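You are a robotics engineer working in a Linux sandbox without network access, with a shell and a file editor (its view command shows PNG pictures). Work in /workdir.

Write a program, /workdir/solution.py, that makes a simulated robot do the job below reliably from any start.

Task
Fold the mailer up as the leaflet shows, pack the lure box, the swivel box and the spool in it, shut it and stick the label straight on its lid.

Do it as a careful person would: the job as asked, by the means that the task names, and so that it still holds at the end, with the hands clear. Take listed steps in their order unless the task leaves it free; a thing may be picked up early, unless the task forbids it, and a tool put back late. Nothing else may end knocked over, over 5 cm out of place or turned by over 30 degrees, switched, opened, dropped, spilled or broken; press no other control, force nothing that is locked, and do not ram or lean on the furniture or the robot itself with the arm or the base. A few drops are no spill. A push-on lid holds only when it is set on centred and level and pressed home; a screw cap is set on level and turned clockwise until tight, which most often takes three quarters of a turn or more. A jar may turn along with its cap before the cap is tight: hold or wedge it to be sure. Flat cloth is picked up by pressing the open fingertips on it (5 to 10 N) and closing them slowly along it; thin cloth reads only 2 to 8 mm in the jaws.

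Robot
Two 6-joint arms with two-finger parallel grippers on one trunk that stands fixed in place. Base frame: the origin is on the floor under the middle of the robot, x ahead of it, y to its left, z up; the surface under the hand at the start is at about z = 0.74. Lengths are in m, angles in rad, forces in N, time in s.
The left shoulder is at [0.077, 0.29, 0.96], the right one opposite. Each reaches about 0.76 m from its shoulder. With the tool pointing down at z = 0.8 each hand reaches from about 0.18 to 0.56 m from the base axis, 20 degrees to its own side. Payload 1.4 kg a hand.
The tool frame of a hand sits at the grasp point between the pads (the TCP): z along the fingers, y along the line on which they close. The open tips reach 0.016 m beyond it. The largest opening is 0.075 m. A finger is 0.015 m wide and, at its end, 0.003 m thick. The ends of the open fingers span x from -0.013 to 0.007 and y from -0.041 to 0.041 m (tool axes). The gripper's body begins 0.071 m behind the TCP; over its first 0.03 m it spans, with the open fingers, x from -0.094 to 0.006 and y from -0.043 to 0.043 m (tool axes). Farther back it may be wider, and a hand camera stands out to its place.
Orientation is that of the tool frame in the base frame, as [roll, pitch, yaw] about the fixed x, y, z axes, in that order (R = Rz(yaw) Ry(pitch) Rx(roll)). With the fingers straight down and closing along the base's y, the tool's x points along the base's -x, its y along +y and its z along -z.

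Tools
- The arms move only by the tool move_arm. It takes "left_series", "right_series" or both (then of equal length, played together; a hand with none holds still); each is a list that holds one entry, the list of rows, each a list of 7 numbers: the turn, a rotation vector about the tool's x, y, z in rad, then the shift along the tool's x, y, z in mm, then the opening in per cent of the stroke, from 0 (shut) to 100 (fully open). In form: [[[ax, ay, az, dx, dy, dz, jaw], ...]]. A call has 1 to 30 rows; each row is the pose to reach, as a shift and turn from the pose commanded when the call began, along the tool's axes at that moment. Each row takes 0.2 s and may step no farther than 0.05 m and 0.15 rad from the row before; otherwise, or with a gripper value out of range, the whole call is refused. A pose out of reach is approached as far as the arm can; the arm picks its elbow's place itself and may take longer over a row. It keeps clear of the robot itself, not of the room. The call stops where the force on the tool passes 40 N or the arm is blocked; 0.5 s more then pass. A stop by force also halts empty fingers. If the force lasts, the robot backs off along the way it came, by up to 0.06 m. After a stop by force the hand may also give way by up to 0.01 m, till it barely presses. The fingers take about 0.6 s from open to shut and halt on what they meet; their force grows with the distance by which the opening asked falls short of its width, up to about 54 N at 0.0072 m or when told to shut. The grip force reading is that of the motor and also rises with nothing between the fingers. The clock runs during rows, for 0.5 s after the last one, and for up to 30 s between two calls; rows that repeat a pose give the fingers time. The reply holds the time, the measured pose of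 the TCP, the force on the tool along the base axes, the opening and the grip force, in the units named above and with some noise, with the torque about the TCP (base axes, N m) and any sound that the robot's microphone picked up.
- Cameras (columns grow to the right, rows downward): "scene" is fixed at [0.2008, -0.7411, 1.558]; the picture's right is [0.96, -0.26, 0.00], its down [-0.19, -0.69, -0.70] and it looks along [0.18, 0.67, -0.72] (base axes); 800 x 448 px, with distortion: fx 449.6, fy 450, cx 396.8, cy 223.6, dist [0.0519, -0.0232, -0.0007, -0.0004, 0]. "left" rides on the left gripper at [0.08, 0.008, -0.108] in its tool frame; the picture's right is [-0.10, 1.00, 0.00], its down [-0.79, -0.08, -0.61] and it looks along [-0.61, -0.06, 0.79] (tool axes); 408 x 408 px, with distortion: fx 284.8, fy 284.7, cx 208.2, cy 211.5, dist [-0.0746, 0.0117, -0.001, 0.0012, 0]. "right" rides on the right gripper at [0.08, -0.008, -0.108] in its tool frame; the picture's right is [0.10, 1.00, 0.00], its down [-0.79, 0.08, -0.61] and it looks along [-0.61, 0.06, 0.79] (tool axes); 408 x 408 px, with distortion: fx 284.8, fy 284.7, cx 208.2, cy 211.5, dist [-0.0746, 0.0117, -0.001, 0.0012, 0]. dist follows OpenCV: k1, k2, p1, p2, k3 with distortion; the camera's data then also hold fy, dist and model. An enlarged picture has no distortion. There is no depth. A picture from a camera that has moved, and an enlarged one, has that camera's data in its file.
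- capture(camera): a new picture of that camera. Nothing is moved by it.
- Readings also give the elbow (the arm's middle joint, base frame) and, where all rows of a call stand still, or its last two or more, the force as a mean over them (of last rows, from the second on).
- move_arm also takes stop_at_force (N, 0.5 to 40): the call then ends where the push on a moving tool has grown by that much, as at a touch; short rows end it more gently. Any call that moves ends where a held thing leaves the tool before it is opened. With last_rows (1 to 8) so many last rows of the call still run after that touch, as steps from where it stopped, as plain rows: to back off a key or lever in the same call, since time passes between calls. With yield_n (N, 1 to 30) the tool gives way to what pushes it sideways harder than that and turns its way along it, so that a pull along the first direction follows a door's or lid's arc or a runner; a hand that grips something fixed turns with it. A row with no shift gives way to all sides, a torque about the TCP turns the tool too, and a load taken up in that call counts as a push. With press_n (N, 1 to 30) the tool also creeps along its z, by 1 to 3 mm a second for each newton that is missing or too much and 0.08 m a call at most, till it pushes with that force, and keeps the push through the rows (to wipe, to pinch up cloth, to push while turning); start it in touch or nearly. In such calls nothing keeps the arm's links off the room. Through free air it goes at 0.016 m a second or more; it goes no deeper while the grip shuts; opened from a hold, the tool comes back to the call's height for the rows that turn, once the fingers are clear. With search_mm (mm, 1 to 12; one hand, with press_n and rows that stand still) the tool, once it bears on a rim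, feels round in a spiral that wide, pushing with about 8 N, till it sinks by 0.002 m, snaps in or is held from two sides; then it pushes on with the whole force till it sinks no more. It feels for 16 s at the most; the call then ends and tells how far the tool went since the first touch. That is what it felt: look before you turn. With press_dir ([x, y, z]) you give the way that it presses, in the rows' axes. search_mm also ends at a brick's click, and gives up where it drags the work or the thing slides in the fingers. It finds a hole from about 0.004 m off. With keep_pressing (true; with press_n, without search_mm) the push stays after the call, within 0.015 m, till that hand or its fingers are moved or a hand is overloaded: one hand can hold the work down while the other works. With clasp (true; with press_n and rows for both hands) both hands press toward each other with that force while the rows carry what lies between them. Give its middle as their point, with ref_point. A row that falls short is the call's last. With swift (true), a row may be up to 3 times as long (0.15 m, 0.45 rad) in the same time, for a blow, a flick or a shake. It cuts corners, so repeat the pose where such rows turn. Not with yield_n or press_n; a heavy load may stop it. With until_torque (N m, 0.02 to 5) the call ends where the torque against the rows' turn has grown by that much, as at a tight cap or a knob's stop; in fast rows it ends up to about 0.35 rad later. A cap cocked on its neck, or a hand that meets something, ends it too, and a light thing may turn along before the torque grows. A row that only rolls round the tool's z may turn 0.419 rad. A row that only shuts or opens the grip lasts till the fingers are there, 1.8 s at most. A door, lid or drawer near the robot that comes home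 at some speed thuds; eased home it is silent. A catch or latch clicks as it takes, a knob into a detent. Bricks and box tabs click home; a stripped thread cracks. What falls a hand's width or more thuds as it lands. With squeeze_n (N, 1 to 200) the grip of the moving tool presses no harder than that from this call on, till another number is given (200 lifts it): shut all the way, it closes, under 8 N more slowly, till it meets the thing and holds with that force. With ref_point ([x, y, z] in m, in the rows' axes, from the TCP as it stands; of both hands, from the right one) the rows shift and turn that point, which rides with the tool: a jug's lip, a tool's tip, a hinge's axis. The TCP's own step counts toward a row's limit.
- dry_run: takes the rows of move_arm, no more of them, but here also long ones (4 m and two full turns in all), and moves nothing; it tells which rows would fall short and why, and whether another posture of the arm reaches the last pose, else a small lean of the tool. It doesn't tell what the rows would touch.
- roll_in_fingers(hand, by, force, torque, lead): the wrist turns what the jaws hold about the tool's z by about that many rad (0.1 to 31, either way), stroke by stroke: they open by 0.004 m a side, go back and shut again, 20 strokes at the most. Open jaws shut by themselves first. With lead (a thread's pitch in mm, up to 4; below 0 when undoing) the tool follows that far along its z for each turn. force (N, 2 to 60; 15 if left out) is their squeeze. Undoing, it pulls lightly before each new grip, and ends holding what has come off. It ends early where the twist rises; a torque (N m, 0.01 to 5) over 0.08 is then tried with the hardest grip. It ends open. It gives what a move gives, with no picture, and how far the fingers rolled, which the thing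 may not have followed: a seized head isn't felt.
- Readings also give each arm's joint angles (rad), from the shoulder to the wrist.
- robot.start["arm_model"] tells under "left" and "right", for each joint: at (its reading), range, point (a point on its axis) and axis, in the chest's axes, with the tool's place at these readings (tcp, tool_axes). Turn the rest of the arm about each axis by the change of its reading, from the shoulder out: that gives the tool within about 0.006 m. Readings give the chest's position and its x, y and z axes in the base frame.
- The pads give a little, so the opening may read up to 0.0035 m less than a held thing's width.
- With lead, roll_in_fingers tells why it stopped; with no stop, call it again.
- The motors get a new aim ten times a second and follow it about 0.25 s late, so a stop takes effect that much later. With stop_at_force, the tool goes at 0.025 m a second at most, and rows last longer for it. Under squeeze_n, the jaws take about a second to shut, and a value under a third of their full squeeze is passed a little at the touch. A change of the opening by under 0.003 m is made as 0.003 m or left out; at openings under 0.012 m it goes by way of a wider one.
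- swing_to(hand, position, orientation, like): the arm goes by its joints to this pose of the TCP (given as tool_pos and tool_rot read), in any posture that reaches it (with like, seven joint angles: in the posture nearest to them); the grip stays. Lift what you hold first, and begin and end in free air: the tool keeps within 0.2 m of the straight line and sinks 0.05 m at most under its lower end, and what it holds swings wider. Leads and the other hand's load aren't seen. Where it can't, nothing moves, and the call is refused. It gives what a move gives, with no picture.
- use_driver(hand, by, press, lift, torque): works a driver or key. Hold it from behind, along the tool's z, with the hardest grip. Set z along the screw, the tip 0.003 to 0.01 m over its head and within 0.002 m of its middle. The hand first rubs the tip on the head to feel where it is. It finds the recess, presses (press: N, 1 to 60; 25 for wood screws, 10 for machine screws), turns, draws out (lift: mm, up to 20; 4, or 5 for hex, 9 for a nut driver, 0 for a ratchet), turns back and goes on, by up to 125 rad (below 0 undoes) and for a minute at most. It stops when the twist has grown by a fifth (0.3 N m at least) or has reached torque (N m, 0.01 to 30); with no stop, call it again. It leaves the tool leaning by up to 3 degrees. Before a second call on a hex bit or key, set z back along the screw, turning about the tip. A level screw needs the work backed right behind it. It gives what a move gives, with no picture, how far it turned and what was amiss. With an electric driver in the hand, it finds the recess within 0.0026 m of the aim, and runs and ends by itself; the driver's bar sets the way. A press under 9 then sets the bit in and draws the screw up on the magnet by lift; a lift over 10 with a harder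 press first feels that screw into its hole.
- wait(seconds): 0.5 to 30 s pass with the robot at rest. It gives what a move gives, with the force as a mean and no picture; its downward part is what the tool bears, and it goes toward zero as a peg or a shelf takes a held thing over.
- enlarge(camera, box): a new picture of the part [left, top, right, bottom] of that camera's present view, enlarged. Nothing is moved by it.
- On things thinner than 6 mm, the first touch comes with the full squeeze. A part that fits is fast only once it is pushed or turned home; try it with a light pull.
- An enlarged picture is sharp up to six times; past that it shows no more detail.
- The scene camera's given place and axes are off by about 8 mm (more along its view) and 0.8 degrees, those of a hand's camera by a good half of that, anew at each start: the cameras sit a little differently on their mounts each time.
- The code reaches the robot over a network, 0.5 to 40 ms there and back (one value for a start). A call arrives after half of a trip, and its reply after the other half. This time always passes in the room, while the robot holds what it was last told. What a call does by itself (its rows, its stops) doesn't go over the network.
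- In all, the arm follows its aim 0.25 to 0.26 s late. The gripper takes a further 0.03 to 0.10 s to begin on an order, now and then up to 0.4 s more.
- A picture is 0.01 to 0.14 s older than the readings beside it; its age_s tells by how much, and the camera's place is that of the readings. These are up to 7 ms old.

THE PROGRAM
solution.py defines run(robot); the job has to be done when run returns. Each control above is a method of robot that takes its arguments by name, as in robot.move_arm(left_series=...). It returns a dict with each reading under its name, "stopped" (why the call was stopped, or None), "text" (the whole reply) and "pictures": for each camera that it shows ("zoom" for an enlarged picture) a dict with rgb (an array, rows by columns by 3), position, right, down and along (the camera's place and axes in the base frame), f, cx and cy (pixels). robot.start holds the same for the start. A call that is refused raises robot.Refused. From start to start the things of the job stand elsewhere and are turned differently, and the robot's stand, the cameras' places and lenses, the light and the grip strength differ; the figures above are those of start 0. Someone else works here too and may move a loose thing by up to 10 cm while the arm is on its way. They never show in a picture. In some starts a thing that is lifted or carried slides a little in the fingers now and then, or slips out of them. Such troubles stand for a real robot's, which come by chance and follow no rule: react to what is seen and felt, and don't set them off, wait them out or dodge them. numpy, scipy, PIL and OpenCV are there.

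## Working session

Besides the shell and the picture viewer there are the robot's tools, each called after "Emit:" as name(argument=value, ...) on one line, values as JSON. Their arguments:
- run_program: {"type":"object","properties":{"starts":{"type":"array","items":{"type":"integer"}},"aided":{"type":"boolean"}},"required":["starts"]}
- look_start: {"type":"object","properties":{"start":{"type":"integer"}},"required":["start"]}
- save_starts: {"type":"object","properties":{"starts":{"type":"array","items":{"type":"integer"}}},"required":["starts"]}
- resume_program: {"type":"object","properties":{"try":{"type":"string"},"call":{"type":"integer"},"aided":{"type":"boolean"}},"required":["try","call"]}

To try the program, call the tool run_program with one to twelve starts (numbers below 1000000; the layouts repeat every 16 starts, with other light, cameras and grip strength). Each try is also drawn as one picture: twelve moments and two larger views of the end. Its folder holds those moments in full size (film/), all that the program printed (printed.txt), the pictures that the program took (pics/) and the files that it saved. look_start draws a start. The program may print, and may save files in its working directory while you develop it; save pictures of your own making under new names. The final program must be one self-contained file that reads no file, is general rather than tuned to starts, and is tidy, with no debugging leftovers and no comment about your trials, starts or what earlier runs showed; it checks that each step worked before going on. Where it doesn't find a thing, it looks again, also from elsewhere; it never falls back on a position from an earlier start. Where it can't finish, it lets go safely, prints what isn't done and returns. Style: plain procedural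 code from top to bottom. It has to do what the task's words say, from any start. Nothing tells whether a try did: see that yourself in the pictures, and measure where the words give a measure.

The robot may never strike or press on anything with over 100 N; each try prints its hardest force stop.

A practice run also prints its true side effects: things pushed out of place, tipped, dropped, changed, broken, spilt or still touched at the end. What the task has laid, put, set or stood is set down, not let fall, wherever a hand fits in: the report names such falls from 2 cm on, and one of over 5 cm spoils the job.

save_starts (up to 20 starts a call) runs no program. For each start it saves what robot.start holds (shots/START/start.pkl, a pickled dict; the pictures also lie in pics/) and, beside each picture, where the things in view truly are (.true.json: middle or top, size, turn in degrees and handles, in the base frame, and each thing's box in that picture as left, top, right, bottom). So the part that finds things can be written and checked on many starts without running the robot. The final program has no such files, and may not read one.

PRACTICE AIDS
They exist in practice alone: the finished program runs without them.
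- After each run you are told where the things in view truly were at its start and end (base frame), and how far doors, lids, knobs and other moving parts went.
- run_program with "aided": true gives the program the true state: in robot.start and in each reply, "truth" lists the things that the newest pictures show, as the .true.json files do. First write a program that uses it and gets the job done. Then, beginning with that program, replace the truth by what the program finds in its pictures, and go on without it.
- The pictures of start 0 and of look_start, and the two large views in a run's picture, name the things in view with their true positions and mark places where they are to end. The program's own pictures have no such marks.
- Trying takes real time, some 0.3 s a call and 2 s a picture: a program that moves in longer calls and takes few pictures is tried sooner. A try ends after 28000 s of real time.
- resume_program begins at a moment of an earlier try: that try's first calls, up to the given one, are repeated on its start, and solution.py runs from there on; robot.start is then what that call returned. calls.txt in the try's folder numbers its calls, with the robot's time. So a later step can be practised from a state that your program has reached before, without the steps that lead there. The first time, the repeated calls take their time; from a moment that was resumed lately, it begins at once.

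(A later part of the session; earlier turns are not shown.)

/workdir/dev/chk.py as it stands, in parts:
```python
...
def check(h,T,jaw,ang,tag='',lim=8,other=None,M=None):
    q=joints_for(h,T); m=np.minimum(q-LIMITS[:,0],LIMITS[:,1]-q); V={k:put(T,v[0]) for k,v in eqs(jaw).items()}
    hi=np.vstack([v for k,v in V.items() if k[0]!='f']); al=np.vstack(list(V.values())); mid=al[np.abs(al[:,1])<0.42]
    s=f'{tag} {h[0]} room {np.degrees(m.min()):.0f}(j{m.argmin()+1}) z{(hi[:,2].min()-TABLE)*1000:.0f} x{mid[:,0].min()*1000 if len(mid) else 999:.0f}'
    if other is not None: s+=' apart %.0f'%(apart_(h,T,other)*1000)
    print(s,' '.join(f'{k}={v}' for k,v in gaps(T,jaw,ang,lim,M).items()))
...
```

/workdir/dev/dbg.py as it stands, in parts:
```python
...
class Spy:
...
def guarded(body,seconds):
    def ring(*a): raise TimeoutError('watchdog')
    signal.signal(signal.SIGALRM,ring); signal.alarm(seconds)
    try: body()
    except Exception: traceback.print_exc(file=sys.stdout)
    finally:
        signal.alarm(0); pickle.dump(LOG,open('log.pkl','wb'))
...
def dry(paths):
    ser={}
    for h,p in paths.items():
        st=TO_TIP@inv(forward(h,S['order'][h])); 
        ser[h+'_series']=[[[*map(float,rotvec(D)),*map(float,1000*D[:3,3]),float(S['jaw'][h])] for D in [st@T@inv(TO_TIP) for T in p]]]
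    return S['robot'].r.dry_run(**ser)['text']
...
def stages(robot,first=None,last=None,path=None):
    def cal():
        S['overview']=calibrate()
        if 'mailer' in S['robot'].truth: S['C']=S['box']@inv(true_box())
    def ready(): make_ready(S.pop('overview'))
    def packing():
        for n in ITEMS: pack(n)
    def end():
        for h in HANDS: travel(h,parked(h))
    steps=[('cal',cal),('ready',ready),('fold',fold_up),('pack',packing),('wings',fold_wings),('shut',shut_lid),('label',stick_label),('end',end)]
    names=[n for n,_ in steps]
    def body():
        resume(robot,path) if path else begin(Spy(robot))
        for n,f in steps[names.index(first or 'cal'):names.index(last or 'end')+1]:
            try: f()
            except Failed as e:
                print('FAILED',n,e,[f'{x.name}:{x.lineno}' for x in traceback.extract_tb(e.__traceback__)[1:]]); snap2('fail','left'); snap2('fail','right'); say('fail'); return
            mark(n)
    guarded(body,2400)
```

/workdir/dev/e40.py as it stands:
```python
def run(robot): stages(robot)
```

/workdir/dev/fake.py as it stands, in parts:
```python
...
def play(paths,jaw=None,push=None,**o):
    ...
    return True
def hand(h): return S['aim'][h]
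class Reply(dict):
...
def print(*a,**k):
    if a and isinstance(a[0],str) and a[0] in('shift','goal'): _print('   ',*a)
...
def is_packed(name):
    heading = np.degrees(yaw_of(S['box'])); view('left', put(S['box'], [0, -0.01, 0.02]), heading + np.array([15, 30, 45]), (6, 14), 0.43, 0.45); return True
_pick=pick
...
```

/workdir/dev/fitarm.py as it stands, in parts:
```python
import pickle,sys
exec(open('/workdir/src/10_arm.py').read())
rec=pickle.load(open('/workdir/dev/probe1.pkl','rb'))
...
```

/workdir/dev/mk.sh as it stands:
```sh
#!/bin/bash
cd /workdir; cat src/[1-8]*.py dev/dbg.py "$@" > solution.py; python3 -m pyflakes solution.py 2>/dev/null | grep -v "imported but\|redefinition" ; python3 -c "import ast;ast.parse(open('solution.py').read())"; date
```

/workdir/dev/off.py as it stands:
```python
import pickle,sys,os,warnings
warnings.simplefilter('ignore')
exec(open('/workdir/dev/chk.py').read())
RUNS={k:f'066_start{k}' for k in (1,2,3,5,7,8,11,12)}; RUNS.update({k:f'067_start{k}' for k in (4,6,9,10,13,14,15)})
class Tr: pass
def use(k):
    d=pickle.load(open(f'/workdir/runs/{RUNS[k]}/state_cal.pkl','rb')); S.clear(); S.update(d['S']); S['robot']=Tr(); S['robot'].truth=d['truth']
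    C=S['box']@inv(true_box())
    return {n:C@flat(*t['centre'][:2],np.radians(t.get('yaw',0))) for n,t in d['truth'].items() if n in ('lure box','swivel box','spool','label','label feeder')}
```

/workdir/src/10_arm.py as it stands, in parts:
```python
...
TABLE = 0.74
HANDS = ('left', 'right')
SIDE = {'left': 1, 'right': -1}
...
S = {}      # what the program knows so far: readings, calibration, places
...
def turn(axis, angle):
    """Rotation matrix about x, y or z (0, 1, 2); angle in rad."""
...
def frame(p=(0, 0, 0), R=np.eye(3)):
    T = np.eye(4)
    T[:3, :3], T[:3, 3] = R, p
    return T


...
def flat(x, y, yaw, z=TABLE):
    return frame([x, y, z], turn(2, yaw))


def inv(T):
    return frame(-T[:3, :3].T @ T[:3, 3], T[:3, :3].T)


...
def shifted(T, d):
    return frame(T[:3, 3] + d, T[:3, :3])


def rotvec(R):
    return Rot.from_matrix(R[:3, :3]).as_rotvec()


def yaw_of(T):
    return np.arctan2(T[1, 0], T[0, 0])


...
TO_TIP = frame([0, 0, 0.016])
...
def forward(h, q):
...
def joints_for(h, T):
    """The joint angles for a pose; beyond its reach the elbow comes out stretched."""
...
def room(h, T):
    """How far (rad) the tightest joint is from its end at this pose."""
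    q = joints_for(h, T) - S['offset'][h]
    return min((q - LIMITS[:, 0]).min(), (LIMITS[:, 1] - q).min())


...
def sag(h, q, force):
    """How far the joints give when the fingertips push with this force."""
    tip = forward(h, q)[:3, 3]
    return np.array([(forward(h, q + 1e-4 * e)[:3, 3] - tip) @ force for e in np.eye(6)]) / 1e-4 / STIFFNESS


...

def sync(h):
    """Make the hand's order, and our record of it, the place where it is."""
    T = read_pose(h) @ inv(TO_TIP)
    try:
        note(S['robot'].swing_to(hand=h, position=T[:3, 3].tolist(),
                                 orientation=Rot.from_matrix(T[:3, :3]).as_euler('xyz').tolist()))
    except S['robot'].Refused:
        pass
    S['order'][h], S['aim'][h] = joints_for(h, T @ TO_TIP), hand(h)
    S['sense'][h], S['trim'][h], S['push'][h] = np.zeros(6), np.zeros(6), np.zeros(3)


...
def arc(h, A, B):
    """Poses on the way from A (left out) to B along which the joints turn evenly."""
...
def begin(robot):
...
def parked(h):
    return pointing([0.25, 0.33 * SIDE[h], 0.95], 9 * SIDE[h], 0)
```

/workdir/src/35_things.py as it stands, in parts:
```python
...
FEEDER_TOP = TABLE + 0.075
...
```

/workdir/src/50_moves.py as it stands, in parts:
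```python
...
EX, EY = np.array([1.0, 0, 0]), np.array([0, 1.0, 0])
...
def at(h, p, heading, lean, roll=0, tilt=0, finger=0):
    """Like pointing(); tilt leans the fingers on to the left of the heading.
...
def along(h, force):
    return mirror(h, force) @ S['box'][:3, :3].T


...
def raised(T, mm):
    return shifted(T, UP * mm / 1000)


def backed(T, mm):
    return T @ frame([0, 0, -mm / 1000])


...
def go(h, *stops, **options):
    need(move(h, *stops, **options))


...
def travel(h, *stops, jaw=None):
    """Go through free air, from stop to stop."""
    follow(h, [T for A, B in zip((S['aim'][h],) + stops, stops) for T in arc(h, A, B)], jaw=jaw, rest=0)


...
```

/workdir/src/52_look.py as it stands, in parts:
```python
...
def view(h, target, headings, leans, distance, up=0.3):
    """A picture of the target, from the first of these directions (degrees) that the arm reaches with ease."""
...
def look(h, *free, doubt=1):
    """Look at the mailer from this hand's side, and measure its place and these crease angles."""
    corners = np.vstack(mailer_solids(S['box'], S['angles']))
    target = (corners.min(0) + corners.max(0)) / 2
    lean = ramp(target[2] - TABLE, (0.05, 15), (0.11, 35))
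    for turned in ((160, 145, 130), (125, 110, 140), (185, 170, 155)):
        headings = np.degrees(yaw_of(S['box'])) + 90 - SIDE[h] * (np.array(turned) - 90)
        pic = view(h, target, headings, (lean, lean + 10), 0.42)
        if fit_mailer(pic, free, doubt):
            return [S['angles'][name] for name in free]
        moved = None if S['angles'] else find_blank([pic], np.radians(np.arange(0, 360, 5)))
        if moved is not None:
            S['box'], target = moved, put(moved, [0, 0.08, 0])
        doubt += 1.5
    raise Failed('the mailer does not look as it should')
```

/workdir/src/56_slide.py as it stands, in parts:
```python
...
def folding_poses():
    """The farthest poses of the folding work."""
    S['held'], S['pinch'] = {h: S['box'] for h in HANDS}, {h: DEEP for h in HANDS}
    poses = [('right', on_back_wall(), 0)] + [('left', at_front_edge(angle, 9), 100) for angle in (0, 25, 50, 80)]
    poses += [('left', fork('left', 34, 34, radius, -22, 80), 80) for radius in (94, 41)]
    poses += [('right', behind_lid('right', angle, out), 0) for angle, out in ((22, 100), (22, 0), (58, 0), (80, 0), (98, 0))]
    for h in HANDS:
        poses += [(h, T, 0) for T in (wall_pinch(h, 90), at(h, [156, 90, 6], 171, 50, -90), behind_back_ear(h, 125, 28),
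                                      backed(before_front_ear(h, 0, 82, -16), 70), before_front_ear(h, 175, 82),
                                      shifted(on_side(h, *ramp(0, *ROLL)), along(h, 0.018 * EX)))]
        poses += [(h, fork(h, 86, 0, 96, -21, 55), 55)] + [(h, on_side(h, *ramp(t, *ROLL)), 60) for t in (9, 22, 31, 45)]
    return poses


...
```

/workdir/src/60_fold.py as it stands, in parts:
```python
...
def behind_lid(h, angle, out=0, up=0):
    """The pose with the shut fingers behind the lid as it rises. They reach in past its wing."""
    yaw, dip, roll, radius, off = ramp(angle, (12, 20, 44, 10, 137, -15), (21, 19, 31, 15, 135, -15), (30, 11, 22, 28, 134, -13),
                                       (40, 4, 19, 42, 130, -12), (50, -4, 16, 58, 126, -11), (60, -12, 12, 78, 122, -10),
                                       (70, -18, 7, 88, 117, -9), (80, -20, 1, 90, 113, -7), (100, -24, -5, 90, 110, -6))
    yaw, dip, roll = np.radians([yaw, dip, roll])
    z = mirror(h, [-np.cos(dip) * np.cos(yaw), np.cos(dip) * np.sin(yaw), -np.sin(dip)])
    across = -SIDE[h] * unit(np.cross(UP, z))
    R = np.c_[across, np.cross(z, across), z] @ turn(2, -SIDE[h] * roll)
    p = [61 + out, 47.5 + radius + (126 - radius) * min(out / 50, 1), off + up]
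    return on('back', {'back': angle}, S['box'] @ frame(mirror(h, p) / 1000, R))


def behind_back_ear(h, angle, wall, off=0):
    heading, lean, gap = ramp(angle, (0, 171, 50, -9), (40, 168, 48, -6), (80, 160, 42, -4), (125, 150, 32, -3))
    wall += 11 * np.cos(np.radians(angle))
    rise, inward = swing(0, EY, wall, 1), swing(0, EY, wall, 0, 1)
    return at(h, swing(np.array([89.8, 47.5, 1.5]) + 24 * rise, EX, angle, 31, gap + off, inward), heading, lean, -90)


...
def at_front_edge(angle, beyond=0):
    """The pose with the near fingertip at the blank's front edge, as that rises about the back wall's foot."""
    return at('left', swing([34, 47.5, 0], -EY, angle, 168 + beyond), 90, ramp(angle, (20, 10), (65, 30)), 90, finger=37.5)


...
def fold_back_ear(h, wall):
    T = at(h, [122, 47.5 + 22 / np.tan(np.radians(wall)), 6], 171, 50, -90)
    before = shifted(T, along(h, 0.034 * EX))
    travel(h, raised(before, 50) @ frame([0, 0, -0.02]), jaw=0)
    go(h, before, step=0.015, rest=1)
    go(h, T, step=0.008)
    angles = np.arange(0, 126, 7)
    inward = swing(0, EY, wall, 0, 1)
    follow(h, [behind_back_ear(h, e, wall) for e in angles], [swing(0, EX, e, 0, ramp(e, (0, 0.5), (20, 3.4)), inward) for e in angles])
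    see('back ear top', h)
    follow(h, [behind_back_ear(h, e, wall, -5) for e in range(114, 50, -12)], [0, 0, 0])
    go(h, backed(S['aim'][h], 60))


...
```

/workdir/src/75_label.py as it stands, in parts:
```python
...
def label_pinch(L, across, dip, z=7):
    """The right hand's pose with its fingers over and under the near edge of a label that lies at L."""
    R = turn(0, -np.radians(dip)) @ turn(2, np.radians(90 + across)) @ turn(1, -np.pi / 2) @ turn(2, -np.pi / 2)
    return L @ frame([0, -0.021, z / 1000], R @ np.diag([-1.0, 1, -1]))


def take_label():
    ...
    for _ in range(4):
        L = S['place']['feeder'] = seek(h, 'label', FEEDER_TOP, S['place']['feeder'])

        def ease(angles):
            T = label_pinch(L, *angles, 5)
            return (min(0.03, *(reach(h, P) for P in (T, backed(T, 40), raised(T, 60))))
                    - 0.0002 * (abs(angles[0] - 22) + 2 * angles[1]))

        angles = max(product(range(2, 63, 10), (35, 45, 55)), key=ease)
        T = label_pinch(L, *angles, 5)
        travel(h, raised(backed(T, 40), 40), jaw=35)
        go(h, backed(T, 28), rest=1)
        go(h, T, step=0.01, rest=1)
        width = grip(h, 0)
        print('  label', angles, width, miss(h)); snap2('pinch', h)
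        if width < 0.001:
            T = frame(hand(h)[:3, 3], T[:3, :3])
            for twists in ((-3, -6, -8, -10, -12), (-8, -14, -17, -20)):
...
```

Emit:
run_program(starts=[0], aided=true)

```text
start 0: the program ran to its end; ended at 4 s after 55 calls; force stops 0; side effects: none; picture: runs/069_start0/film.png
truly, at the start (base frame, m): mailer middle [0.403, -0.021, 0.741], turned -100.0 degrees; lure box middle [0.64, 0.154, 0.748], turned 14.0 degrees; mailer inside top [0.407, -0.022, 0.743], turned -100.0 degrees; swivel box middle [0.357, 0.381, 0.748], turned -87.0 degrees; spool middle [0.608, 0.283, 0.748], turned -90.0 degrees; label middle [0.443, -0.424, 0.815], turned -69.0 degrees; mailer left front ear middle [0.34, 0.102, 0.741], turned to -0.0 degrees (shut 90.0, open 0.0); mailer right front ear middle [0.303, -0.116, 0.741], turned to -0.0 degrees (shut 90.0, open 0.0); mailer front wall middle [0.32, -0.007, 0.741], turned to -0.0 degrees (shut 90.0, open 0.0); mailer left outer wall middle [0.425, 0.107, 0.741], turned to -0.0 degrees (shut 90.0, open 0.0); mailer left wall top middle [0.432, 0.147, 0.741], turned to 0.0 degrees (shut 90.0, open 0.0); mailer left inner wall middle [0.438, 0.185, 0.741], turned to 0.0 degrees (shut 90.0, open 0.0); mailer right outer wall middle [0.381, -0.149, 0.741], turned to -0.0 degrees (shut 90.0, open 0.0); mailer right wall top middle [0.374, -0.188, 0.741], turned to 0.0 degrees (shut 90.0, open 0.0); mailer right inner wall middle [0.368, -0.227, 0.741], turned to 0.0 degrees (shut 90.0, open 0.0); mailer left back ear middle [0.503, 0.074, 0.741], turned to 0.0 degrees (shut 90.0, open 0.0)
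truly, at the end (base frame, m): mailer middle [0.403, -0.021, 0.741], turned -100.0 degrees; lure box middle [0.64, 0.154, 0.748], turned 14.0 degrees; mailer inside top [0.407, -0.022, 0.743], turned -100.0 degrees; swivel box middle [0.357, 0.381, 0.748], turned -87.0 degrees; spool middle [0.608, 0.283, 0.748], turned -90.0 degrees; label middle [0.443, -0.424, 0.815], turned -69.0 degrees; mailer right inner wall middle [0.368, -0.227, 0.741], turned to 0.0 degrees (shut 90.0, open 0.0); mailer right wall top middle [0.374, -0.188, 0.741], turned to 0.0 degrees (shut 90.0, open 0.0); mailer right front ear middle [0.303, -0.116, 0.741], turned to -0.0 degrees (shut 90.0, open 0.0); mailer right outer wall middle [0.381, -0.149, 0.741], turned to -0.0 degrees (shut 90.0, open 0.0); label feeder middle [0.49, -0.406, 0.777], turned -69.0 degrees; mailer left inner wall middle [0.438, 0.185, 0.741], turned to 0.0 degrees (shut 90.0, open 0.0); mailer left front ear middle [0.34, 0.102, 0.741], turned to -0.0 degrees (shut 90.0, open 0.0); mailer left wall top middle [0.432, 0.147, 0.741], turned to 0.0 degrees (shut 90.0, open 0.0); mailer right back ear middle [0.465, -0.144, 0.741], turned to 0.0 degrees (shut 90.0, open 0.0); mailer left outer wall middle [0.425, 0.107, 0.741], turned to -0.0 degrees (shut 90.0, open 0.0)
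truly, parts that move: mailer left front ear turns from 90 (shut) to 0 (open) degrees: -0 at the start, -0 to -0 on the way, -0 at the end; mailer right front ear turns from 90 (shut) to 0 (open) degrees: -0 at the start, -0 to -0 on the way, -0 at the end; mailer front wall turns from 90 (shut) to 0 (open) degrees: -0 at the start, -0 to -0 on the way, -0 at the end; mailer left outer wall turns from 90 (shut) to 0 (open) degrees: -0 at the start, -0 to -0 on the way, -0 at the end; mailer left wall top turns from 90 (shut) to 0 (open) degrees: 0 at the start, 0 to 0 on the way, 0 at the end; mailer left inner wall turns from 90 (shut) to 0 (open) degrees: 0 at the start, 0 to 0 on the way, 0 at the end; mailer right outer wall turns from 90 (shut) to 0 (open) degrees: -0 at the start, -0 to -0 on the way, -0 at the end; mailer right wall top turns from 90 (shut) to 0 (open) degrees: 0 at the start, 0 to 0 on the way, 0 at the end
35 42 0 ['ok', 'ok', 'ok']
35 42 36 ['ok', 'ok', 'ok']
35 70 0 ['ok', 'ok', 'ok']
35 70 36 ['ok', 'ok', 'ok']
-64 42 0 ['ok', 'ok', 'ok']
-64 42 36 ['ok', 'ok', 'ok']
-64 70 0 ['ok', 'ok', 'ok']
-64 70 36 ['ok', 'ok', 'ok']
-53 42 0 ['ok', 'ok', 'ok']
-53 42 36 ['ok', 'ok', 'ok']
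-53 70 0 ['ok', 'ok', 'ok']
-53 70 36 ['ok', 'ok', 'ok']
-2 42 0 ['ok', 'ok', 'ok']
-2 42 36 ['ok', 'ok', 'ok']
-2 70 0 ['ok', 'ok', 'ok']
-2 70 36 ['ok', 'ok', 'ok']
every row is in reach
-10 2 [-62.   5. 173. -38.  48.  53.] right hand would fall short: row 2 (row 2: the arm would meet the robot's body; short by 0.053 m and 0.0 rad; another posture of the arm reaches the last pose)
-10 22 [-67.  18. 151.  -1.  33.  28.] every row is in reach
-10 42 [-65.  39. 125.  42.  28.  -3.] every row is in reach
-35 2 [-38.  16. 189. -80.  86.  88.] right hand would fall short: row 1, 2 (row 1: the arm would meet the robot's body; short by 0.008 m and 0.192 rad; no clear posture reaches the last pose from h
-35 22 [-62.  17. 178. -58.  48.  70.] right hand would fall short: row 1, 2 (row 1: the arm would meet the robot's body; short by 0.003 m and 0.052 rad; no clear posture reaches the last pose from h
-35 42 [-68.  25. 159. -22.  27.  45.] right hand would fall short: row 1, 2 (row 1: the arm would meet the robot's body; short by 0.007 m and 0.122 rad; another posture of the arm reaches the last p
```

```bash
cd /workdir && cat > /tmp/t6.py <<'EOF'
exec(open('/workdir/dev/off.py').read())
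out={}
for k in range(1,16):
    use(k); t=S['robot'].truth.get('label')
    if t is None: print(k,'none'); continue
    L=flat(*t['centre'][:2],np.radians(t['yaw']),FEEDER_TOP); L=L if L[0,1]>0 else L@frame(R=turn(2,np.pi))
    out[k]=(round(L[0,3],3),round(L[1,3],3),round(np.degrees(yaw_of(L))))
print('LABELS =',{k:tuple(map(float,v)) for k,v in out.items()})
EOF
python3 /tmp/t6.py | tee /tmp/labels.txt; grep LABELS /tmp/labels.txt > dev/e41.py; cat >> dev/e41.py <<'EOF'
def run(robot):
    def body():
        begin(Spy(robot))
        play({h: arc(h, S['aim'][h], parked(h)) for h in HANDS})
        def okay(t): return '.' if 'every row' in t else ('b' if 'body' in t else 'a' if 'other arm' in t else 'r')
        for k,(x,y,w) in LABELS.items():
            L=flat(x,y,np.radians(w),FEEDER_TOP); s=''
            for dip in (35,45,55):
                s+=f' dip{dip}:'
                for a in range(2,63,10):
                    T=label_pinch(L,a,dip,5); Ps=[raised(backed(T,40),40),backed(T,28),T,raised(T,110)]
                    r=min(np.degrees(room('right',P)) for P in Ps)
                    s+=' %s%2.0f'%(okay(dry({'right':Ps})),r) if r>0 else '  - '
            print(k,s)
        def od(h,T,F):
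            q=joints_for(h,T); return forward(h,q+sag(h,q,np.array(F,float)))
        for x,y,w in [(458,-53,-92),(426,-64,-100)]:
            S['box']=flat(x/1000,y/1000,np.radians(w),TABLE+0.06)
            for X,hd in ((42,178),(70,170)):
              R=od('right',at('right',[X,102,2],hd,44),[0,0,-18]); travel('right',R)
              for dx in (0,36):
                out=[]
                for a in (0,25,45,65):
                    L=shifted(at_front_edge(a),along('left',dx/1000*EX))
                    t=dry({'left':[L]}); out.append(t.replace('\n',' ')[30:120] if 'every row' not in t else 'ok')
                print(y,X,dx,out)
    guarded(body,400)
EOF
dev/mk.sh dev/e41.py
```

```text
LABELS = {1: (0.341, -0.488, -94.0), 2: (0.647, -0.343, -63.0), 3: (0.536, -0.369, -104.0), 4: (0.421, -0.354, -108.0), 5: (0.396, -0.54, -66.0), 6: (0.357, -0.345, -123.0), 7: (0.435, -0.435, -57.0), 8: (0.548, -0.396, -98.0), 9: (0.435, -0.378, -94.0), 10: (0.347, -0.492, -93.0), 11: (0.515, -0.387, -68.0), 12: (0.492, -0.314, -64.0), 13: (0.33, -0.387, -100.0), 14: (0.408, -0.506, -80.0), 15: (0.34, -0.455, -109.0)}
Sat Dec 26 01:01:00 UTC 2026
```

Emit:
run_program(starts=[0])

```text
start 0: the program ran to its end; ended at 15 s after 253 calls; force stops 0; side effects: none; picture: runs/070_start0/film.png
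truly, at the start (base frame, m): mailer middle [0.403, -0.021, 0.741], turned -100.0 degrees; lure box middle [0.64, 0.154, 0.748], turned 14.0 degrees; mailer inside top [0.407, -0.022, 0.743], turned -100.0 degrees; swivel box middle [0.357, 0.381, 0.748], turned -87.0 degrees; spool middle [0.608, 0.283, 0.748], turned -90.0 degrees; label middle [0.443, -0.424, 0.815], turned -69.0 degrees; mailer left front ear middle [0.34, 0.102, 0.741], turned to -0.0 degrees (shut 90.0, open 0.0); mailer right front ear middle [0.303, -0.116, 0.741], turned to -0.0 degrees (shut 90.0, open 0.0); mailer front wall middle [0.32, -0.007, 0.741], turned to -0.0 degrees (shut 90.0, open 0.0); mailer left outer wall middle [0.425, 0.107, 0.741], turned to -0.0 degrees (shut 90.0, open 0.0); mailer left wall top middle [0.432, 0.147, 0.741], turned to 0.0 degrees (shut 90.0, open 0.0); mailer left inner wall middle [0.438, 0.185, 0.741], turned to 0.0 degrees (shut 90.0, open 0.0); mailer right outer wall middle [0.381, -0.149, 0.741], turned to -0.0 degrees (shut 90.0, open 0.0); mailer right wall top middle [0.374, -0.188, 0.741], turned to 0.0 degrees (shut 90.0, open 0.0); mailer right inner wall middle [0.368, -0.227, 0.741], turned to 0.0 degrees (shut 90.0, open 0.0); mailer left back ear middle [0.503, 0.074, 0.741], turned to 0.0 degrees (shut 90.0, open 0.0)
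truly, at the end (base frame, m): mailer middle [0.403, -0.021, 0.741], turned -100.0 degrees; lure box middle [0.64, 0.154, 0.748], turned 14.0 degrees; mailer inside top [0.407, -0.022, 0.743], turned -100.0 degrees; swivel box middle [0.357, 0.381, 0.748], turned -87.0 degrees; spool middle [0.608, 0.283, 0.748], turned -90.0 degrees; label middle [0.443, -0.424, 0.815], turned -69.0 degrees; mailer right back ear middle [0.465, -0.144, 0.741], turned to 0.0 degrees (shut 90.0, open 0.0); mailer right lid wing middle [0.547, -0.156, 0.741], turned to 0.0 degrees (shut 90.0, open 0.0); mailer right outer wall middle [0.381, -0.149, 0.741], turned to -0.0 degrees (shut 90.0, open 0.0); mailer right wall top middle [0.374, -0.188, 0.741], turned to 0.0 degrees (shut 90.0, open 0.0); mailer right inner wall middle [0.368, -0.227, 0.741], turned to 0.0 degrees (shut 90.0, open 0.0); mailer back wall middle [0.486, -0.035, 0.741], turned to -0.0 degrees (shut 90.0, open 0.0); mailer lid middle [0.567, -0.049, 0.741], turned to -0.0 degrees (shut 90.0, open 0.0); mailer right front ear middle [0.303, -0.116, 0.741], turned to -0.0 degrees (shut 90.0, open 0.0); mailer tuck flap middle [0.645, -0.062, 0.741], turned to -0.0 degrees (shut 90.0, open 0.0); label feeder middle [0.49, -0.406, 0.777], turned -69.0 degrees
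truly, parts that move: mailer left front ear turns from 90 (shut) to 0 (open) degrees: -0 at the start, -0 to -0 on the way, -0 at the end; mailer right front ear turns from 90 (shut) to 0 (open) degrees: -0 at the start, -0 to -0 on the way, -0 at the end; mailer front wall turns from 90 (shut) to 0 (open) degrees: -0 at the start, -0 to -0 on the way, -0 at the end; mailer left outer wall turns from 90 (shut) to 0 (open) degrees: -0 at the start, -0 to -0 on the way, -0 at the end; mailer left wall top turns from 90 (shut) to 0 (open) degrees: 0 at the start, 0 to 0 on the way, 0 at the end; mailer left inner wall turns from 90 (shut) to 0 (open) degrees: 0 at the start, 0 to 0 on the way, 0 at the end; mailer right outer wall turns from 90 (shut) to 0 (open) degrees: -0 at the start, -0 to -0 on the way, -0 at the end; mailer right wall top turns from 90 (shut) to 0 (open) degrees: 0 at the start, 0 to 0 on the way, 0 at the end
1  dip35: .25 .33 .30 .24 . 5  -   -  dip45: .30 .41 .37 .22 . 5  -   -  dip55: .37 .41 .30 .17 . 3  -   - 
2  dip35: .48 .35  -   -   -   -   -  dip45: .38 .14  -   -   -   -   -  dip55: .15  -   -   -   -   -   - 
3  dip35: .28 .31 .35 .39 .31 .21 .14 dip45: .28 .32 .36 .40 .34 .25 .17 dip55: .28 .32 .37 .41 .37 .28 .21
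4  dip35: . 1 . 4 . 9 .17 .27 .19 .14 dip45: .11 .13 .17 .24 .32 .24 .17 dip55: .22 .23 .27 .33 .36 .28 .21
5  dip35: .33 .11  -   -   -   -   -  dip45: .30 .10  -   -   -   -   -  dip55: .25 . 7  -   -   -   -   - 
6  dip35:  -   -   -   -  . 1 b11 .14 dip45: . 1  -   -   -  . 7 .15 .17 dip55: . 3 . 6 . 6 . 8 .13 .19 .21
7  dip35: .33 .25 . 3  -   -   -   -  dip45: .40 .22 . 3  -   -   -   -  dip55: .33 .17  -   -   -   -   - 
8  dip35: .36 .39 .43 .35 .26 .19 . 6 dip45: .37 .41 .46 .40 .31 .24  -  dip55: .38 .42 .47 .45 .36 .22  - 
9  dip35: .12 .20 .30 .29 .23 .19  -  dip45: .21 .28 .37 .36 .30 .23  -  dip55: .32 .38 .46 .42 .34 .18  - 
10  dip35: .27 .33 .30 .23 . 3  -   -  dip45: .33 .42 .36 .20 . 4  -   -  dip55: .39 .41 .29 .16 . 2  -   - 
11  dip35: .42 .35 .30 .15  -   -   -  dip45: .51 .44 .31 . 9  -   -   -  dip55: .48 .35 .19  -   -   -   - 
12  dip35: .40 .36 .31 .27 . 2  -   -  dip45: .47 .45 .39 .23 . 0  -   -  dip55: .53 .42 .29 .14  -   -   - 
13  dip35:  -  . 5 .15 .27 .24 .18 . 1 dip45: . 4 .12 .21 .31 .31 .18 . 3 dip55: .13 .19 .27 .36 .28 .16 . 3
14  dip35: .36 .32 .27 . 3  -   -   -  dip45: .46 .39 .21 . 2  -   -   -  dip55: .44 .30 .15  -   -   -   - 
15  dip35: . 2 .12 .22 .27 .23 .17  -  dip45: .11 .19 .28 .35 .30 .17  -  dip55: .21 .27 .35 .39 .28 .14  - 
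-53 42 0 ['ok', 'ok', 'ok', 'ok']
-53 42 36 ['ok', 'ok', 'ok', 'ok']
-53 70 0 ['ok', 'ok', 'ok', 'ok']
-53 70 36 ['ok', 'ok', 'ok', 'ok']
-64 42 0 ['ok', 'ok', 'ok', 'ok']
-64 42 36 ['ok', 'ok', 'ok', 'ok']
-64 70 0 ['ok', 'ok', 'ok', 'ok']
-64 70 36 ['ok', 'ok', 'ok', 'ok']
```

```bash
cd /workdir && python3 - <<'EOF'
def sub(p,a,b):
    s=open(p).read(); assert a in s,(p,a); open(p,'w').write(s.replace(a,b))
sub('src/65_pack.py',"heading + np.array([15, 30, 45]), (6, 14), 0.43, 0.45)","heading + np.array([15, 30, 45]), (10, 18, 26), 0.38, 0.55)")
sub('src/52_look.py',"""        headings = np.degrees(yaw_of(S['box'])) + 90 - SIDE[h] * (np.array(turned) - 90)
        pic = view(h, target, headings, (lean, lean + 10), 0.42)
""","""        headings = (np.degrees(yaw_of(S['box'])) + 90 if S['angles'] else 0) - SIDE[h] * (np.array(turned) - 90)
        pic = view(h, target, headings, (lean, lean + 10, lean - 12), 0.42)
""")
sub('src/60_fold.py',"""    yaw, dip, roll = np.radians([yaw, dip, roll])
    z = mirror""","""    yaw, dip, roll = np.radians([yaw, dip + out * dip / 240, roll])
    z = mirror""")
sub('src/60_fold.py',"""    T = at(h, [122, 47.5 + 22 / np.tan(np.radians(wall)), 6], 171, 50, -90)
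    before = shifted(T, along(h, 0.034 * EX))
    travel(h, raised(before, 50) @ frame([0, 0, -0.02]), jaw=0)
    go(h, before, step=0.015, rest=1)
    go(h, T, step=0.008)
""","""    y = 47.5 + min(22 / np.tan(np.radians(wall)), 50)
    travel(h, at(h, [166, y - 22, 62], 160, 50, -90), jaw=0)
    go(h, at(h, [156, y, 6], 165, 52, -90), step=0.015, rest=1)
    go(h, at(h, [122, y, 6], 171, 50, -90), step=0.008)
""")
sub('src/56_slide.py',"at(h, [156, 90, 6], 171, 50, -90)","at(h, [156, 95, 6], 165, 52, -90)")
sub('src/10_arm.py','''def sync(h):''','''def reachable(h, poses):
    """Whether the robot finds that the hand can go to these poses, clear of its own body."""
    steps = [TO_TIP @ inv(forward(h, S['order'][h])) @ forward(h, joints_for(h, T) - S['offset'][h]) @ inv(TO_TIP) for T in poses]
    rows = [[*map(float, rotvec(D)), *map(float, 1000 * D[:3, 3]), 50.0] for D in steps]
    return 'short' not in S['robot'].dry_run(**{h + '_series': [rows]})['text']


def sync(h):''')
sub('src/75_label.py',"""        angles = max(product(range(2, 63, 10), (35, 45, 55)), key=ease)
""","""        ranked = sorted(product(range(2, 63, 10), (35, 45, 55)), key=ease, reverse=True)
        angles = next((a for a in ranked[:6] for T in [label_pinch(L, *a, 5)]
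                       if reachable(h, [raised(backed(T, 40), 40), backed(T, 28), T, raised(T, 110)])), ranked[0])
""")
sub('dev/fake.py',"def hand(h):","def reachable(h,p): return True\ndef hand(h):")
EOF
cat > /tmp/t1.py <<'EOF'
exec(open('/workdir/dev/chk.py').read())
for h in HANDS:
  s=-SIDE[h]
  for wall in (22,30):
    ang={'front':82,'back':wall}
    y=47.5+22/np.tan(np.radians(wall))
    for P in (at(h, [166, y - 22, 62], 160, 50, -90),at(h, [156, y, 6], 165, 52, -90),at(h, [156, y, 6], 171, 50, -90),at(h, [122, y, 6], 171, 50, -90)): check(h,P,0,ang)
EOF
python3 /tmp/t1.py; (python3 dev/fake.py 1 2 3 6 7 8 > /tmp/a.txt 2>&1 & python3 dev/fake.py 10 11 12 13 14  > /tmp/b.txt 2>&1; wait); cat /tmp/a.txt /tmp/b.txt | grep -v shift| cut -c1-900
```

```text
 l room 40(j5) z76 x358 
 l room 38(j5) z19 x388 
 l room 38(j5) z20 x400 
 l room 39(j5) z20 x400 back_ear-1=f-1:-3
 l room 40(j5) z76 x342 
 l room 37(j5) z19 x372 
 l room 38(j5) z20 x383 
 l room 39(j5) z20 x383 back_ear-1=f-1:-3
 r room 42(j5) z76 x358 
 r room 39(j5) z19 x388 
 r room 39(j5) z20 x400 
 r room 40(j5) z20 x400 back_ear+1=f+1:-3
 r room 42(j5) z76 x342 
 r room 39(j5) z19 x372 
 r room 39(j5) z20 x383 
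 r room 40(j5) z20 x383 back_ear+1=f+1:-3
    goal [407. -45.] -106.0 0.22774719219261236 0.4600000000000011
1 rows 3361 pick.l cl=0; view.l room=(-3, 4); fold_back_ear.l room=(-13, 3); pack.l room=(0, 4); take_label.r cl=-66; stick_label.r cl=-15
    goal [452.  95.] -92.0 0.37389639778121553 0.5680000000000012
2 rows 3315 
    goal [414.  60.] -100.0 0.32606930450026106 0.5600000000000012
3 rows 3546 
    goal [464.  52.] -92.0 0.27390588856941084 0.6040000000000012
6 rows 3236 view.l room=(-2, 4); pack.l room=(1, 4); take_label.r cl=-61; stick_label.r cl=-11
    goal [463.  60.] -90.0 0.21667956410507963 0.5280000000000011
7 rows 3427 
    goal [414.  41.] -100.0 0.26936403682998766 0.5320000000000011
8 rows 3248 fold_back_ear.l cl=0; bend_tuck.l cl=0
    goal [452. -29.] -98.0 0.26566043661152555 0.4840000000000011
10 rows 3223 view.l room=(-3, 4); fold_back_ear.l room=(-13, 3); pack.l room=(0, 4); take_label.r cl=-46; stick_label.r cl=2
    goal [476.  60.] -92.0 0.3268729939205831 0.5760000000000012
11 rows 3422 view.l room=(0, 4); fold_back_ear.l room=(-6, 3); pack.l room=(3, 4)
    goal [451.  76.] -94.0 0.2744237344974743 0.6120000000000012
12 rows 3320 view.l room=(0, 4); fold_back_ear.r cl=-3; raise_back_wall.r cl=-7; pack.l room=(2, 4)
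    goal [426.  17.] -102.0 0.21861551845855823 0.5560000000000012
13 rows 3142 view.l room=(1, 4); fold_back_ear.l room=(-4, 3); pack.l room=(3, 4); take_label.r cl=-100; stick_label.r cl=-55
    goal [420. -37.] -104.0 0.26420194222257504 0.45600000000000107
14 rows 3323 view.l room=(-4, 4); fold_back_ear.l room=(-14, 3); pack.l room=(-1, 4)
```

```bash
cd /workdir && (V=view,fold_back_ear python3 dev/fake.py 1 11 > /tmp/a.txt 2>&1 & V=view,fold_back_ear,raise_back_wall python3 dev/fake.py 12 14  > /tmp/b.txt 2>&1; wait); cat /tmp/a.txt /tmp/b.txt | grep -v "shift\|rows"| cut -c1-200
```

```text
    goal [407. -45.] -106.0 0.22774719219261236 0.4600000000000011
   fold_back_ear l go fold_back_ear tip [532.  46. 746.] q [12. 92. 13. 69. 40.  8.] ap 130 130 4 5 room -13 -13 cl 22 22 [646. 160. 790.]
   view l is_packed pack tip [ 355.   38. 1041.] q [ 41.  29.  48.  91.  85. -20.] ap 196 196 13 15 room -3 -3 cl 119 138 [ 268.  145. 1161.]
   view l is_packed pack tip [ 355.   38. 1041.] q [ 41.  29.  48.  91.  85. -20.] ap 196 196 11 13 room -3 -3 cl 121 138 [ 268.  145. 1161.]
   view l is_packed pack tip [ 355.   38. 1041.] q [ 41.  29.  48.  91.  85. -20.] ap 196 196 12 14 room -3 -3 cl 117 138 [ 268.  145. 1161.]
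    goal [476.  60.] -92.0 0.3268729939205831 0.5760000000000012
   fold_back_ear l go fold_back_ear tip [575. 179. 746.] q [-1. 90. 19. 65. 41.  7.] ap 128 128 4 5 room -6 -6 cl 40 65 [509. 288. 811.]
   view l is_packed pack tip [ 406.  128. 1041.] q [ 28.  27.  52.  88.  85. -20.] ap 188 188 13 15 room 0 0 cl 119 165 [ 295.  210. 1161.]
   view l is_packed pack tip [ 406.  128. 1041.] q [ 28.  27.  52.  88.  85. -20.] ap 188 188 11 13 room 0 0 cl 121 165 [ 295.  210. 1161.]
   view l is_packed pack tip [ 406.  128. 1041.] q [ 28.  27.  52.  88.  85. -20.] ap 188 188 12 14 room 0 0 cl 124 165 [ 295.  210. 1161.]
    goal [451.  76.] -94.0 0.2744237344974743 0.6120000000000012
   fold_back_ear r go fold_back_ear tip [535. -86. 746.] q [ 9. 60. 85.  5. 46. 37.] ap 201 210 0 6 room 44 44 cl -3 5 [ 572. -229.  794.]
   raise_back_wall r go raise_back_wall tip [623.   3. 782.] q [ 16.  73.  70. -27.  49.  65.] ap 179 179 20 21 room 43 45 cl -7 18 [ 501. -225.  832.]
   view l is_packed pack tip [ 383.  146. 1041.] q [ 25.  20.  62.  88.  85. -23.] ap 191 191 13 15 room 0 0 cl 119 145 [ 275.  233. 1161.]
   view l is_packed pack tip [ 383.  146. 1041.] q [ 25.  20.  62.  88.  85. -23.] ap 191 191 11 13 room 0 0 cl 121 145 [ 275.  233. 1161.]
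   view l is_packed pack tip [ 383.  146. 1041.] q [ 25.  20.  62.  88.  85. -23.] ap 191 191 12 14 room 0 0 cl 117 145 [ 275.  233. 1161.]
    goal [420. -37.] -104.0 0.26420194222257504 0.45600000000000107
   fold_back_ear l go fold_back_ear tip [541.  58. 746.] q [ 9. 93. 12. 69. 41. 13.] ap 133 133 4 5 room -14 -14 cl 38 46 [650. 158. 775.]
   view l is_packed pack tip [ 366.   44. 1041.] q [ 38.  32.  44.  92.  86. -15.] ap 194 194 13 15 room -4 -4 cl 119 144 [ 274.  148. 1161.]
   view l is_packed pack tip [ 366.   44. 1041.] q [ 38.  32.  44.  92.  86. -15.] ap 194 194 11 13 room -4 -4 cl 122 144 [ 274.  148. 1161.]
   view l is_packed pack tip [ 366.   44. 1041.] q [ 38.  32.  44.  92.  86. -15.] ap 194 194 12 14 room -4 -4 cl 113 144 [ 274.  148. 1161.]
```

```bash
cd /workdir && cat > dev/sub.py <<'EOF'
def sub(p,a,b):
    p='/workdir/'+p; s=open(p).read(); assert s.count(a)>=1,(p,a); open(p,'w').write(s.replace(a,b))
def cut(p,a,b,new):
    p='/workdir/'+p; s=open(p).read(); i=s.index(a); j=s.index(b,i) if b else len(s); open(p,'w').write(s[:i]+new+s[j:])
EOF
python3 - <<'EOF'
exec(open('/workdir/dev/sub.py').read())
sub('src/65_pack.py',"(10, 18, 26), 0.38, 0.55)","(16, 24, 32), 0.34, 0.6)")
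sub('src/60_fold.py',"go(h, at(h, [122, y, 6], 171, 50, -90), step=0.008)","go(h, at(h, [122, y, 6], 164, 52, -90), step=0.008)")
sub('src/60_fold.py',"go(h, at(h, [156, y, 6], 165, 52, -90)","go(h, at(h, [156, y, 6], 164, 52, -90)")
sub('src/60_fold.py',"(0, 171, 50, -9), (40, 168, 48, -6)","(0, 164, 52, -9), (40, 163, 48, -6)")
sub('src/56_slide.py',"at(h, [156, 95, 6], 165, 52, -90)","at(h, [156, 95, 6], 164, 52, -90), at(h, [122, 97, 6], 164, 52, -90)")
EOF
(python3 dev/fake.py 1 2 3 4 5 6 7 8 > /tmp/a.txt 2>&1 & python3 dev/fake.py 9 10 11 12 13 14 15 > /tmp/b.txt 2>&1; wait); cat /tmp/a.txt /tmp/b.txt | grep -v shift| cut -c1-300 | sed 's/take_label.*//'; python3 /tmp/t1.py >/dev/null; cat > /tmp/t1.py <<'EOF'
exec(open('/workdir/dev/chk.py').read())
h='right'
for wall in (22,32):
  for e in (0,20,40,60,80):
    check(h,behind_back_ear(h,e,wall),0,{'front':82,'back':wall+11*np.cos(np.radians(e))*0,('back ear',1):e},tag=f'{wall} {e}')
EOF
python3 /tmp/t1.py
```

```text
    goal [407. -37.] -106.0 0.22774719219261236 0.4600000000000011
1 rows 3360 pick.l cl=0; view.l room=(-2, 4); pack.l room=(1, 4); 
    goal [451.  95.] -92.0 0.37389639778121553 0.5680000000000012
2 rows 3317 
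    goal [414.  60.] -100.0 0.32606930450026106 0.5600000000000012
3 rows 3548 
    goal [457.  68.] -94.0 0.26597392522963176 0.6200000000000012
4 rows 3226 
    goal [439. -45.] -100.0 0.2142778413884738 0.4760000000000011
5 rows 3263 pick.l cl=0; view.l room=(-4, 4); pack.l room=(-1, 4)
    goal [457.  68.] -94.0 0.27390588856941084 0.6040000000000012
6 rows 3249 view.l room=(-1, 4); pack.l room=(2, 4); 
    goal [457.  76.] -92.0 0.21667956410507963 0.5280000000000011
7 rows 3545 
    goal [414.  41.] -98.0 0.26936403682998766 0.5320000000000011
8 rows 3261 bend_tuck.l cl=0
    goal [470.  60.] -92.0 0.3063194751413201 0.6200000000000012
9 rows 3211 view.l room=(3, 4)
    goal [451. -29.] -98.0 0.26566043661152555 0.4840000000000011
10 rows 3225 view.l room=(-3, 4); pack.l room=(0, 4); 
    goal [476.  68.] -92.0 0.3268729939205831 0.5760000000000012
11 rows 3423 view.l room=(1, 4); pack.l room=(3, 4)
    goal [457.  84.] -94.0 0.2744237344974743 0.6120000000000012
12 rows 3319 view.l room=(0, 4); fold_back_ear.r cl=2; raise_back_wall.r cl=2; pack.l room=(2, 4)
    goal [438.   9.] -100.0 0.21861551845855823 0.5560000000000012
13 rows 3144 view.l room=(-1, 4); pack.l room=(2, 4); 
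    goal [420. -37.] -104.0 0.26420194222257504 0.45600000000000107
14 rows 3324 view.l room=(-4, 4); pack.l room=(-1, 4)
    goal [438. -21.] -100.0 0.20834516402479353 0.5040000000000011
15 rows 3104 view.l room=(-2, 4); pack.l room=(1, 4); 
22 0 r room 41(j5) z20 x357 back_ear+1=f+1:-3
22 20 r room 43(j5) z31 x350 back_ear+1=f+1:-3
22 40 r room 46(j5) z41 x344 back_ear+1=f+1:-3
22 60 r room 50(j5) z50 x341 back_ear+1=f+1:-1
22 80 r room 54(j5) z56 x340 back_ear+1=f+1:-1
32 0 r room 41(j5) z24 x355 back_ear+1=f+1:-3
32 20 r room 43(j5) z34 x347 back_ear+1=f+1:-3
32 40 r room 46(j5) z43 x340 back_ear+1=f+1:-3
32 60 r room 50(j5) z51 x335 back_ear+1=f+1:-2
32 80 r room 54(j5) z57 x333 back_ear+1=f+1:-1
```

```bash
cd /workdir && python3 - <<'EOF'
exec(open('/workdir/dev/sub.py').read())
sub('src/65_pack.py',"(16, 24, 32), 0.34, 0.6)","(10, 18, 26), 0.37, 0.55)")
sub('dev/fake.py',"(6, 14), 0.43, 0.45)","(10, 18, 26), 0.37, 0.55)")
EOF
(python3 dev/fake.py 1 5 > /tmp/a.txt 2>&1 & python3 dev/fake.py 14 11 > /tmp/b.txt 2>&1; wait); cat /tmp/a.txt /tmp/b.txt | grep -v shift| cut -c1-300 | sed 's/take_label.*//'; dev/mk.sh dev/e40.py
```

```text
    goal [407. -37.] -106.0 0.22774719219261236 0.4600000000000011
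1 rows 3357 pick.l cl=0; 
    goal [439. -45.] -100.0 0.2142778413884738 0.4760000000000011
5 rows 3258 pick.l cl=0
    goal [420. -37.] -104.0 0.26420194222257504 0.45600000000000107
14 rows 3322 
    goal [476.  68.] -92.0 0.3268729939205831 0.5760000000000012
11 rows 3420 
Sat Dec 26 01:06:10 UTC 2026
```

```bash
cd /workdir && python3 - <<'EOF'
exec(open('/workdir/dev/sub.py').read())
sub('dev/dbg.py',"    guarded(body,2400)","""    out=sys.stdout; sys.stdout=open('out.txt','w',buffering=1); t0=time.time()
    try: guarded(body,3300)
    finally: sys.stdout=out
    L=open('out.txt').read().split('\\n'); print(round(time.time()-t0),'s;',' | '.join([l for l in L if l.startswith('==')][-1:]+[l[:230] for l in L if 'FAILED' in l or 'Error' in l]))""")
EOF
dev/mk.sh dev/e40.py
```

```text
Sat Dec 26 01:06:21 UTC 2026
```

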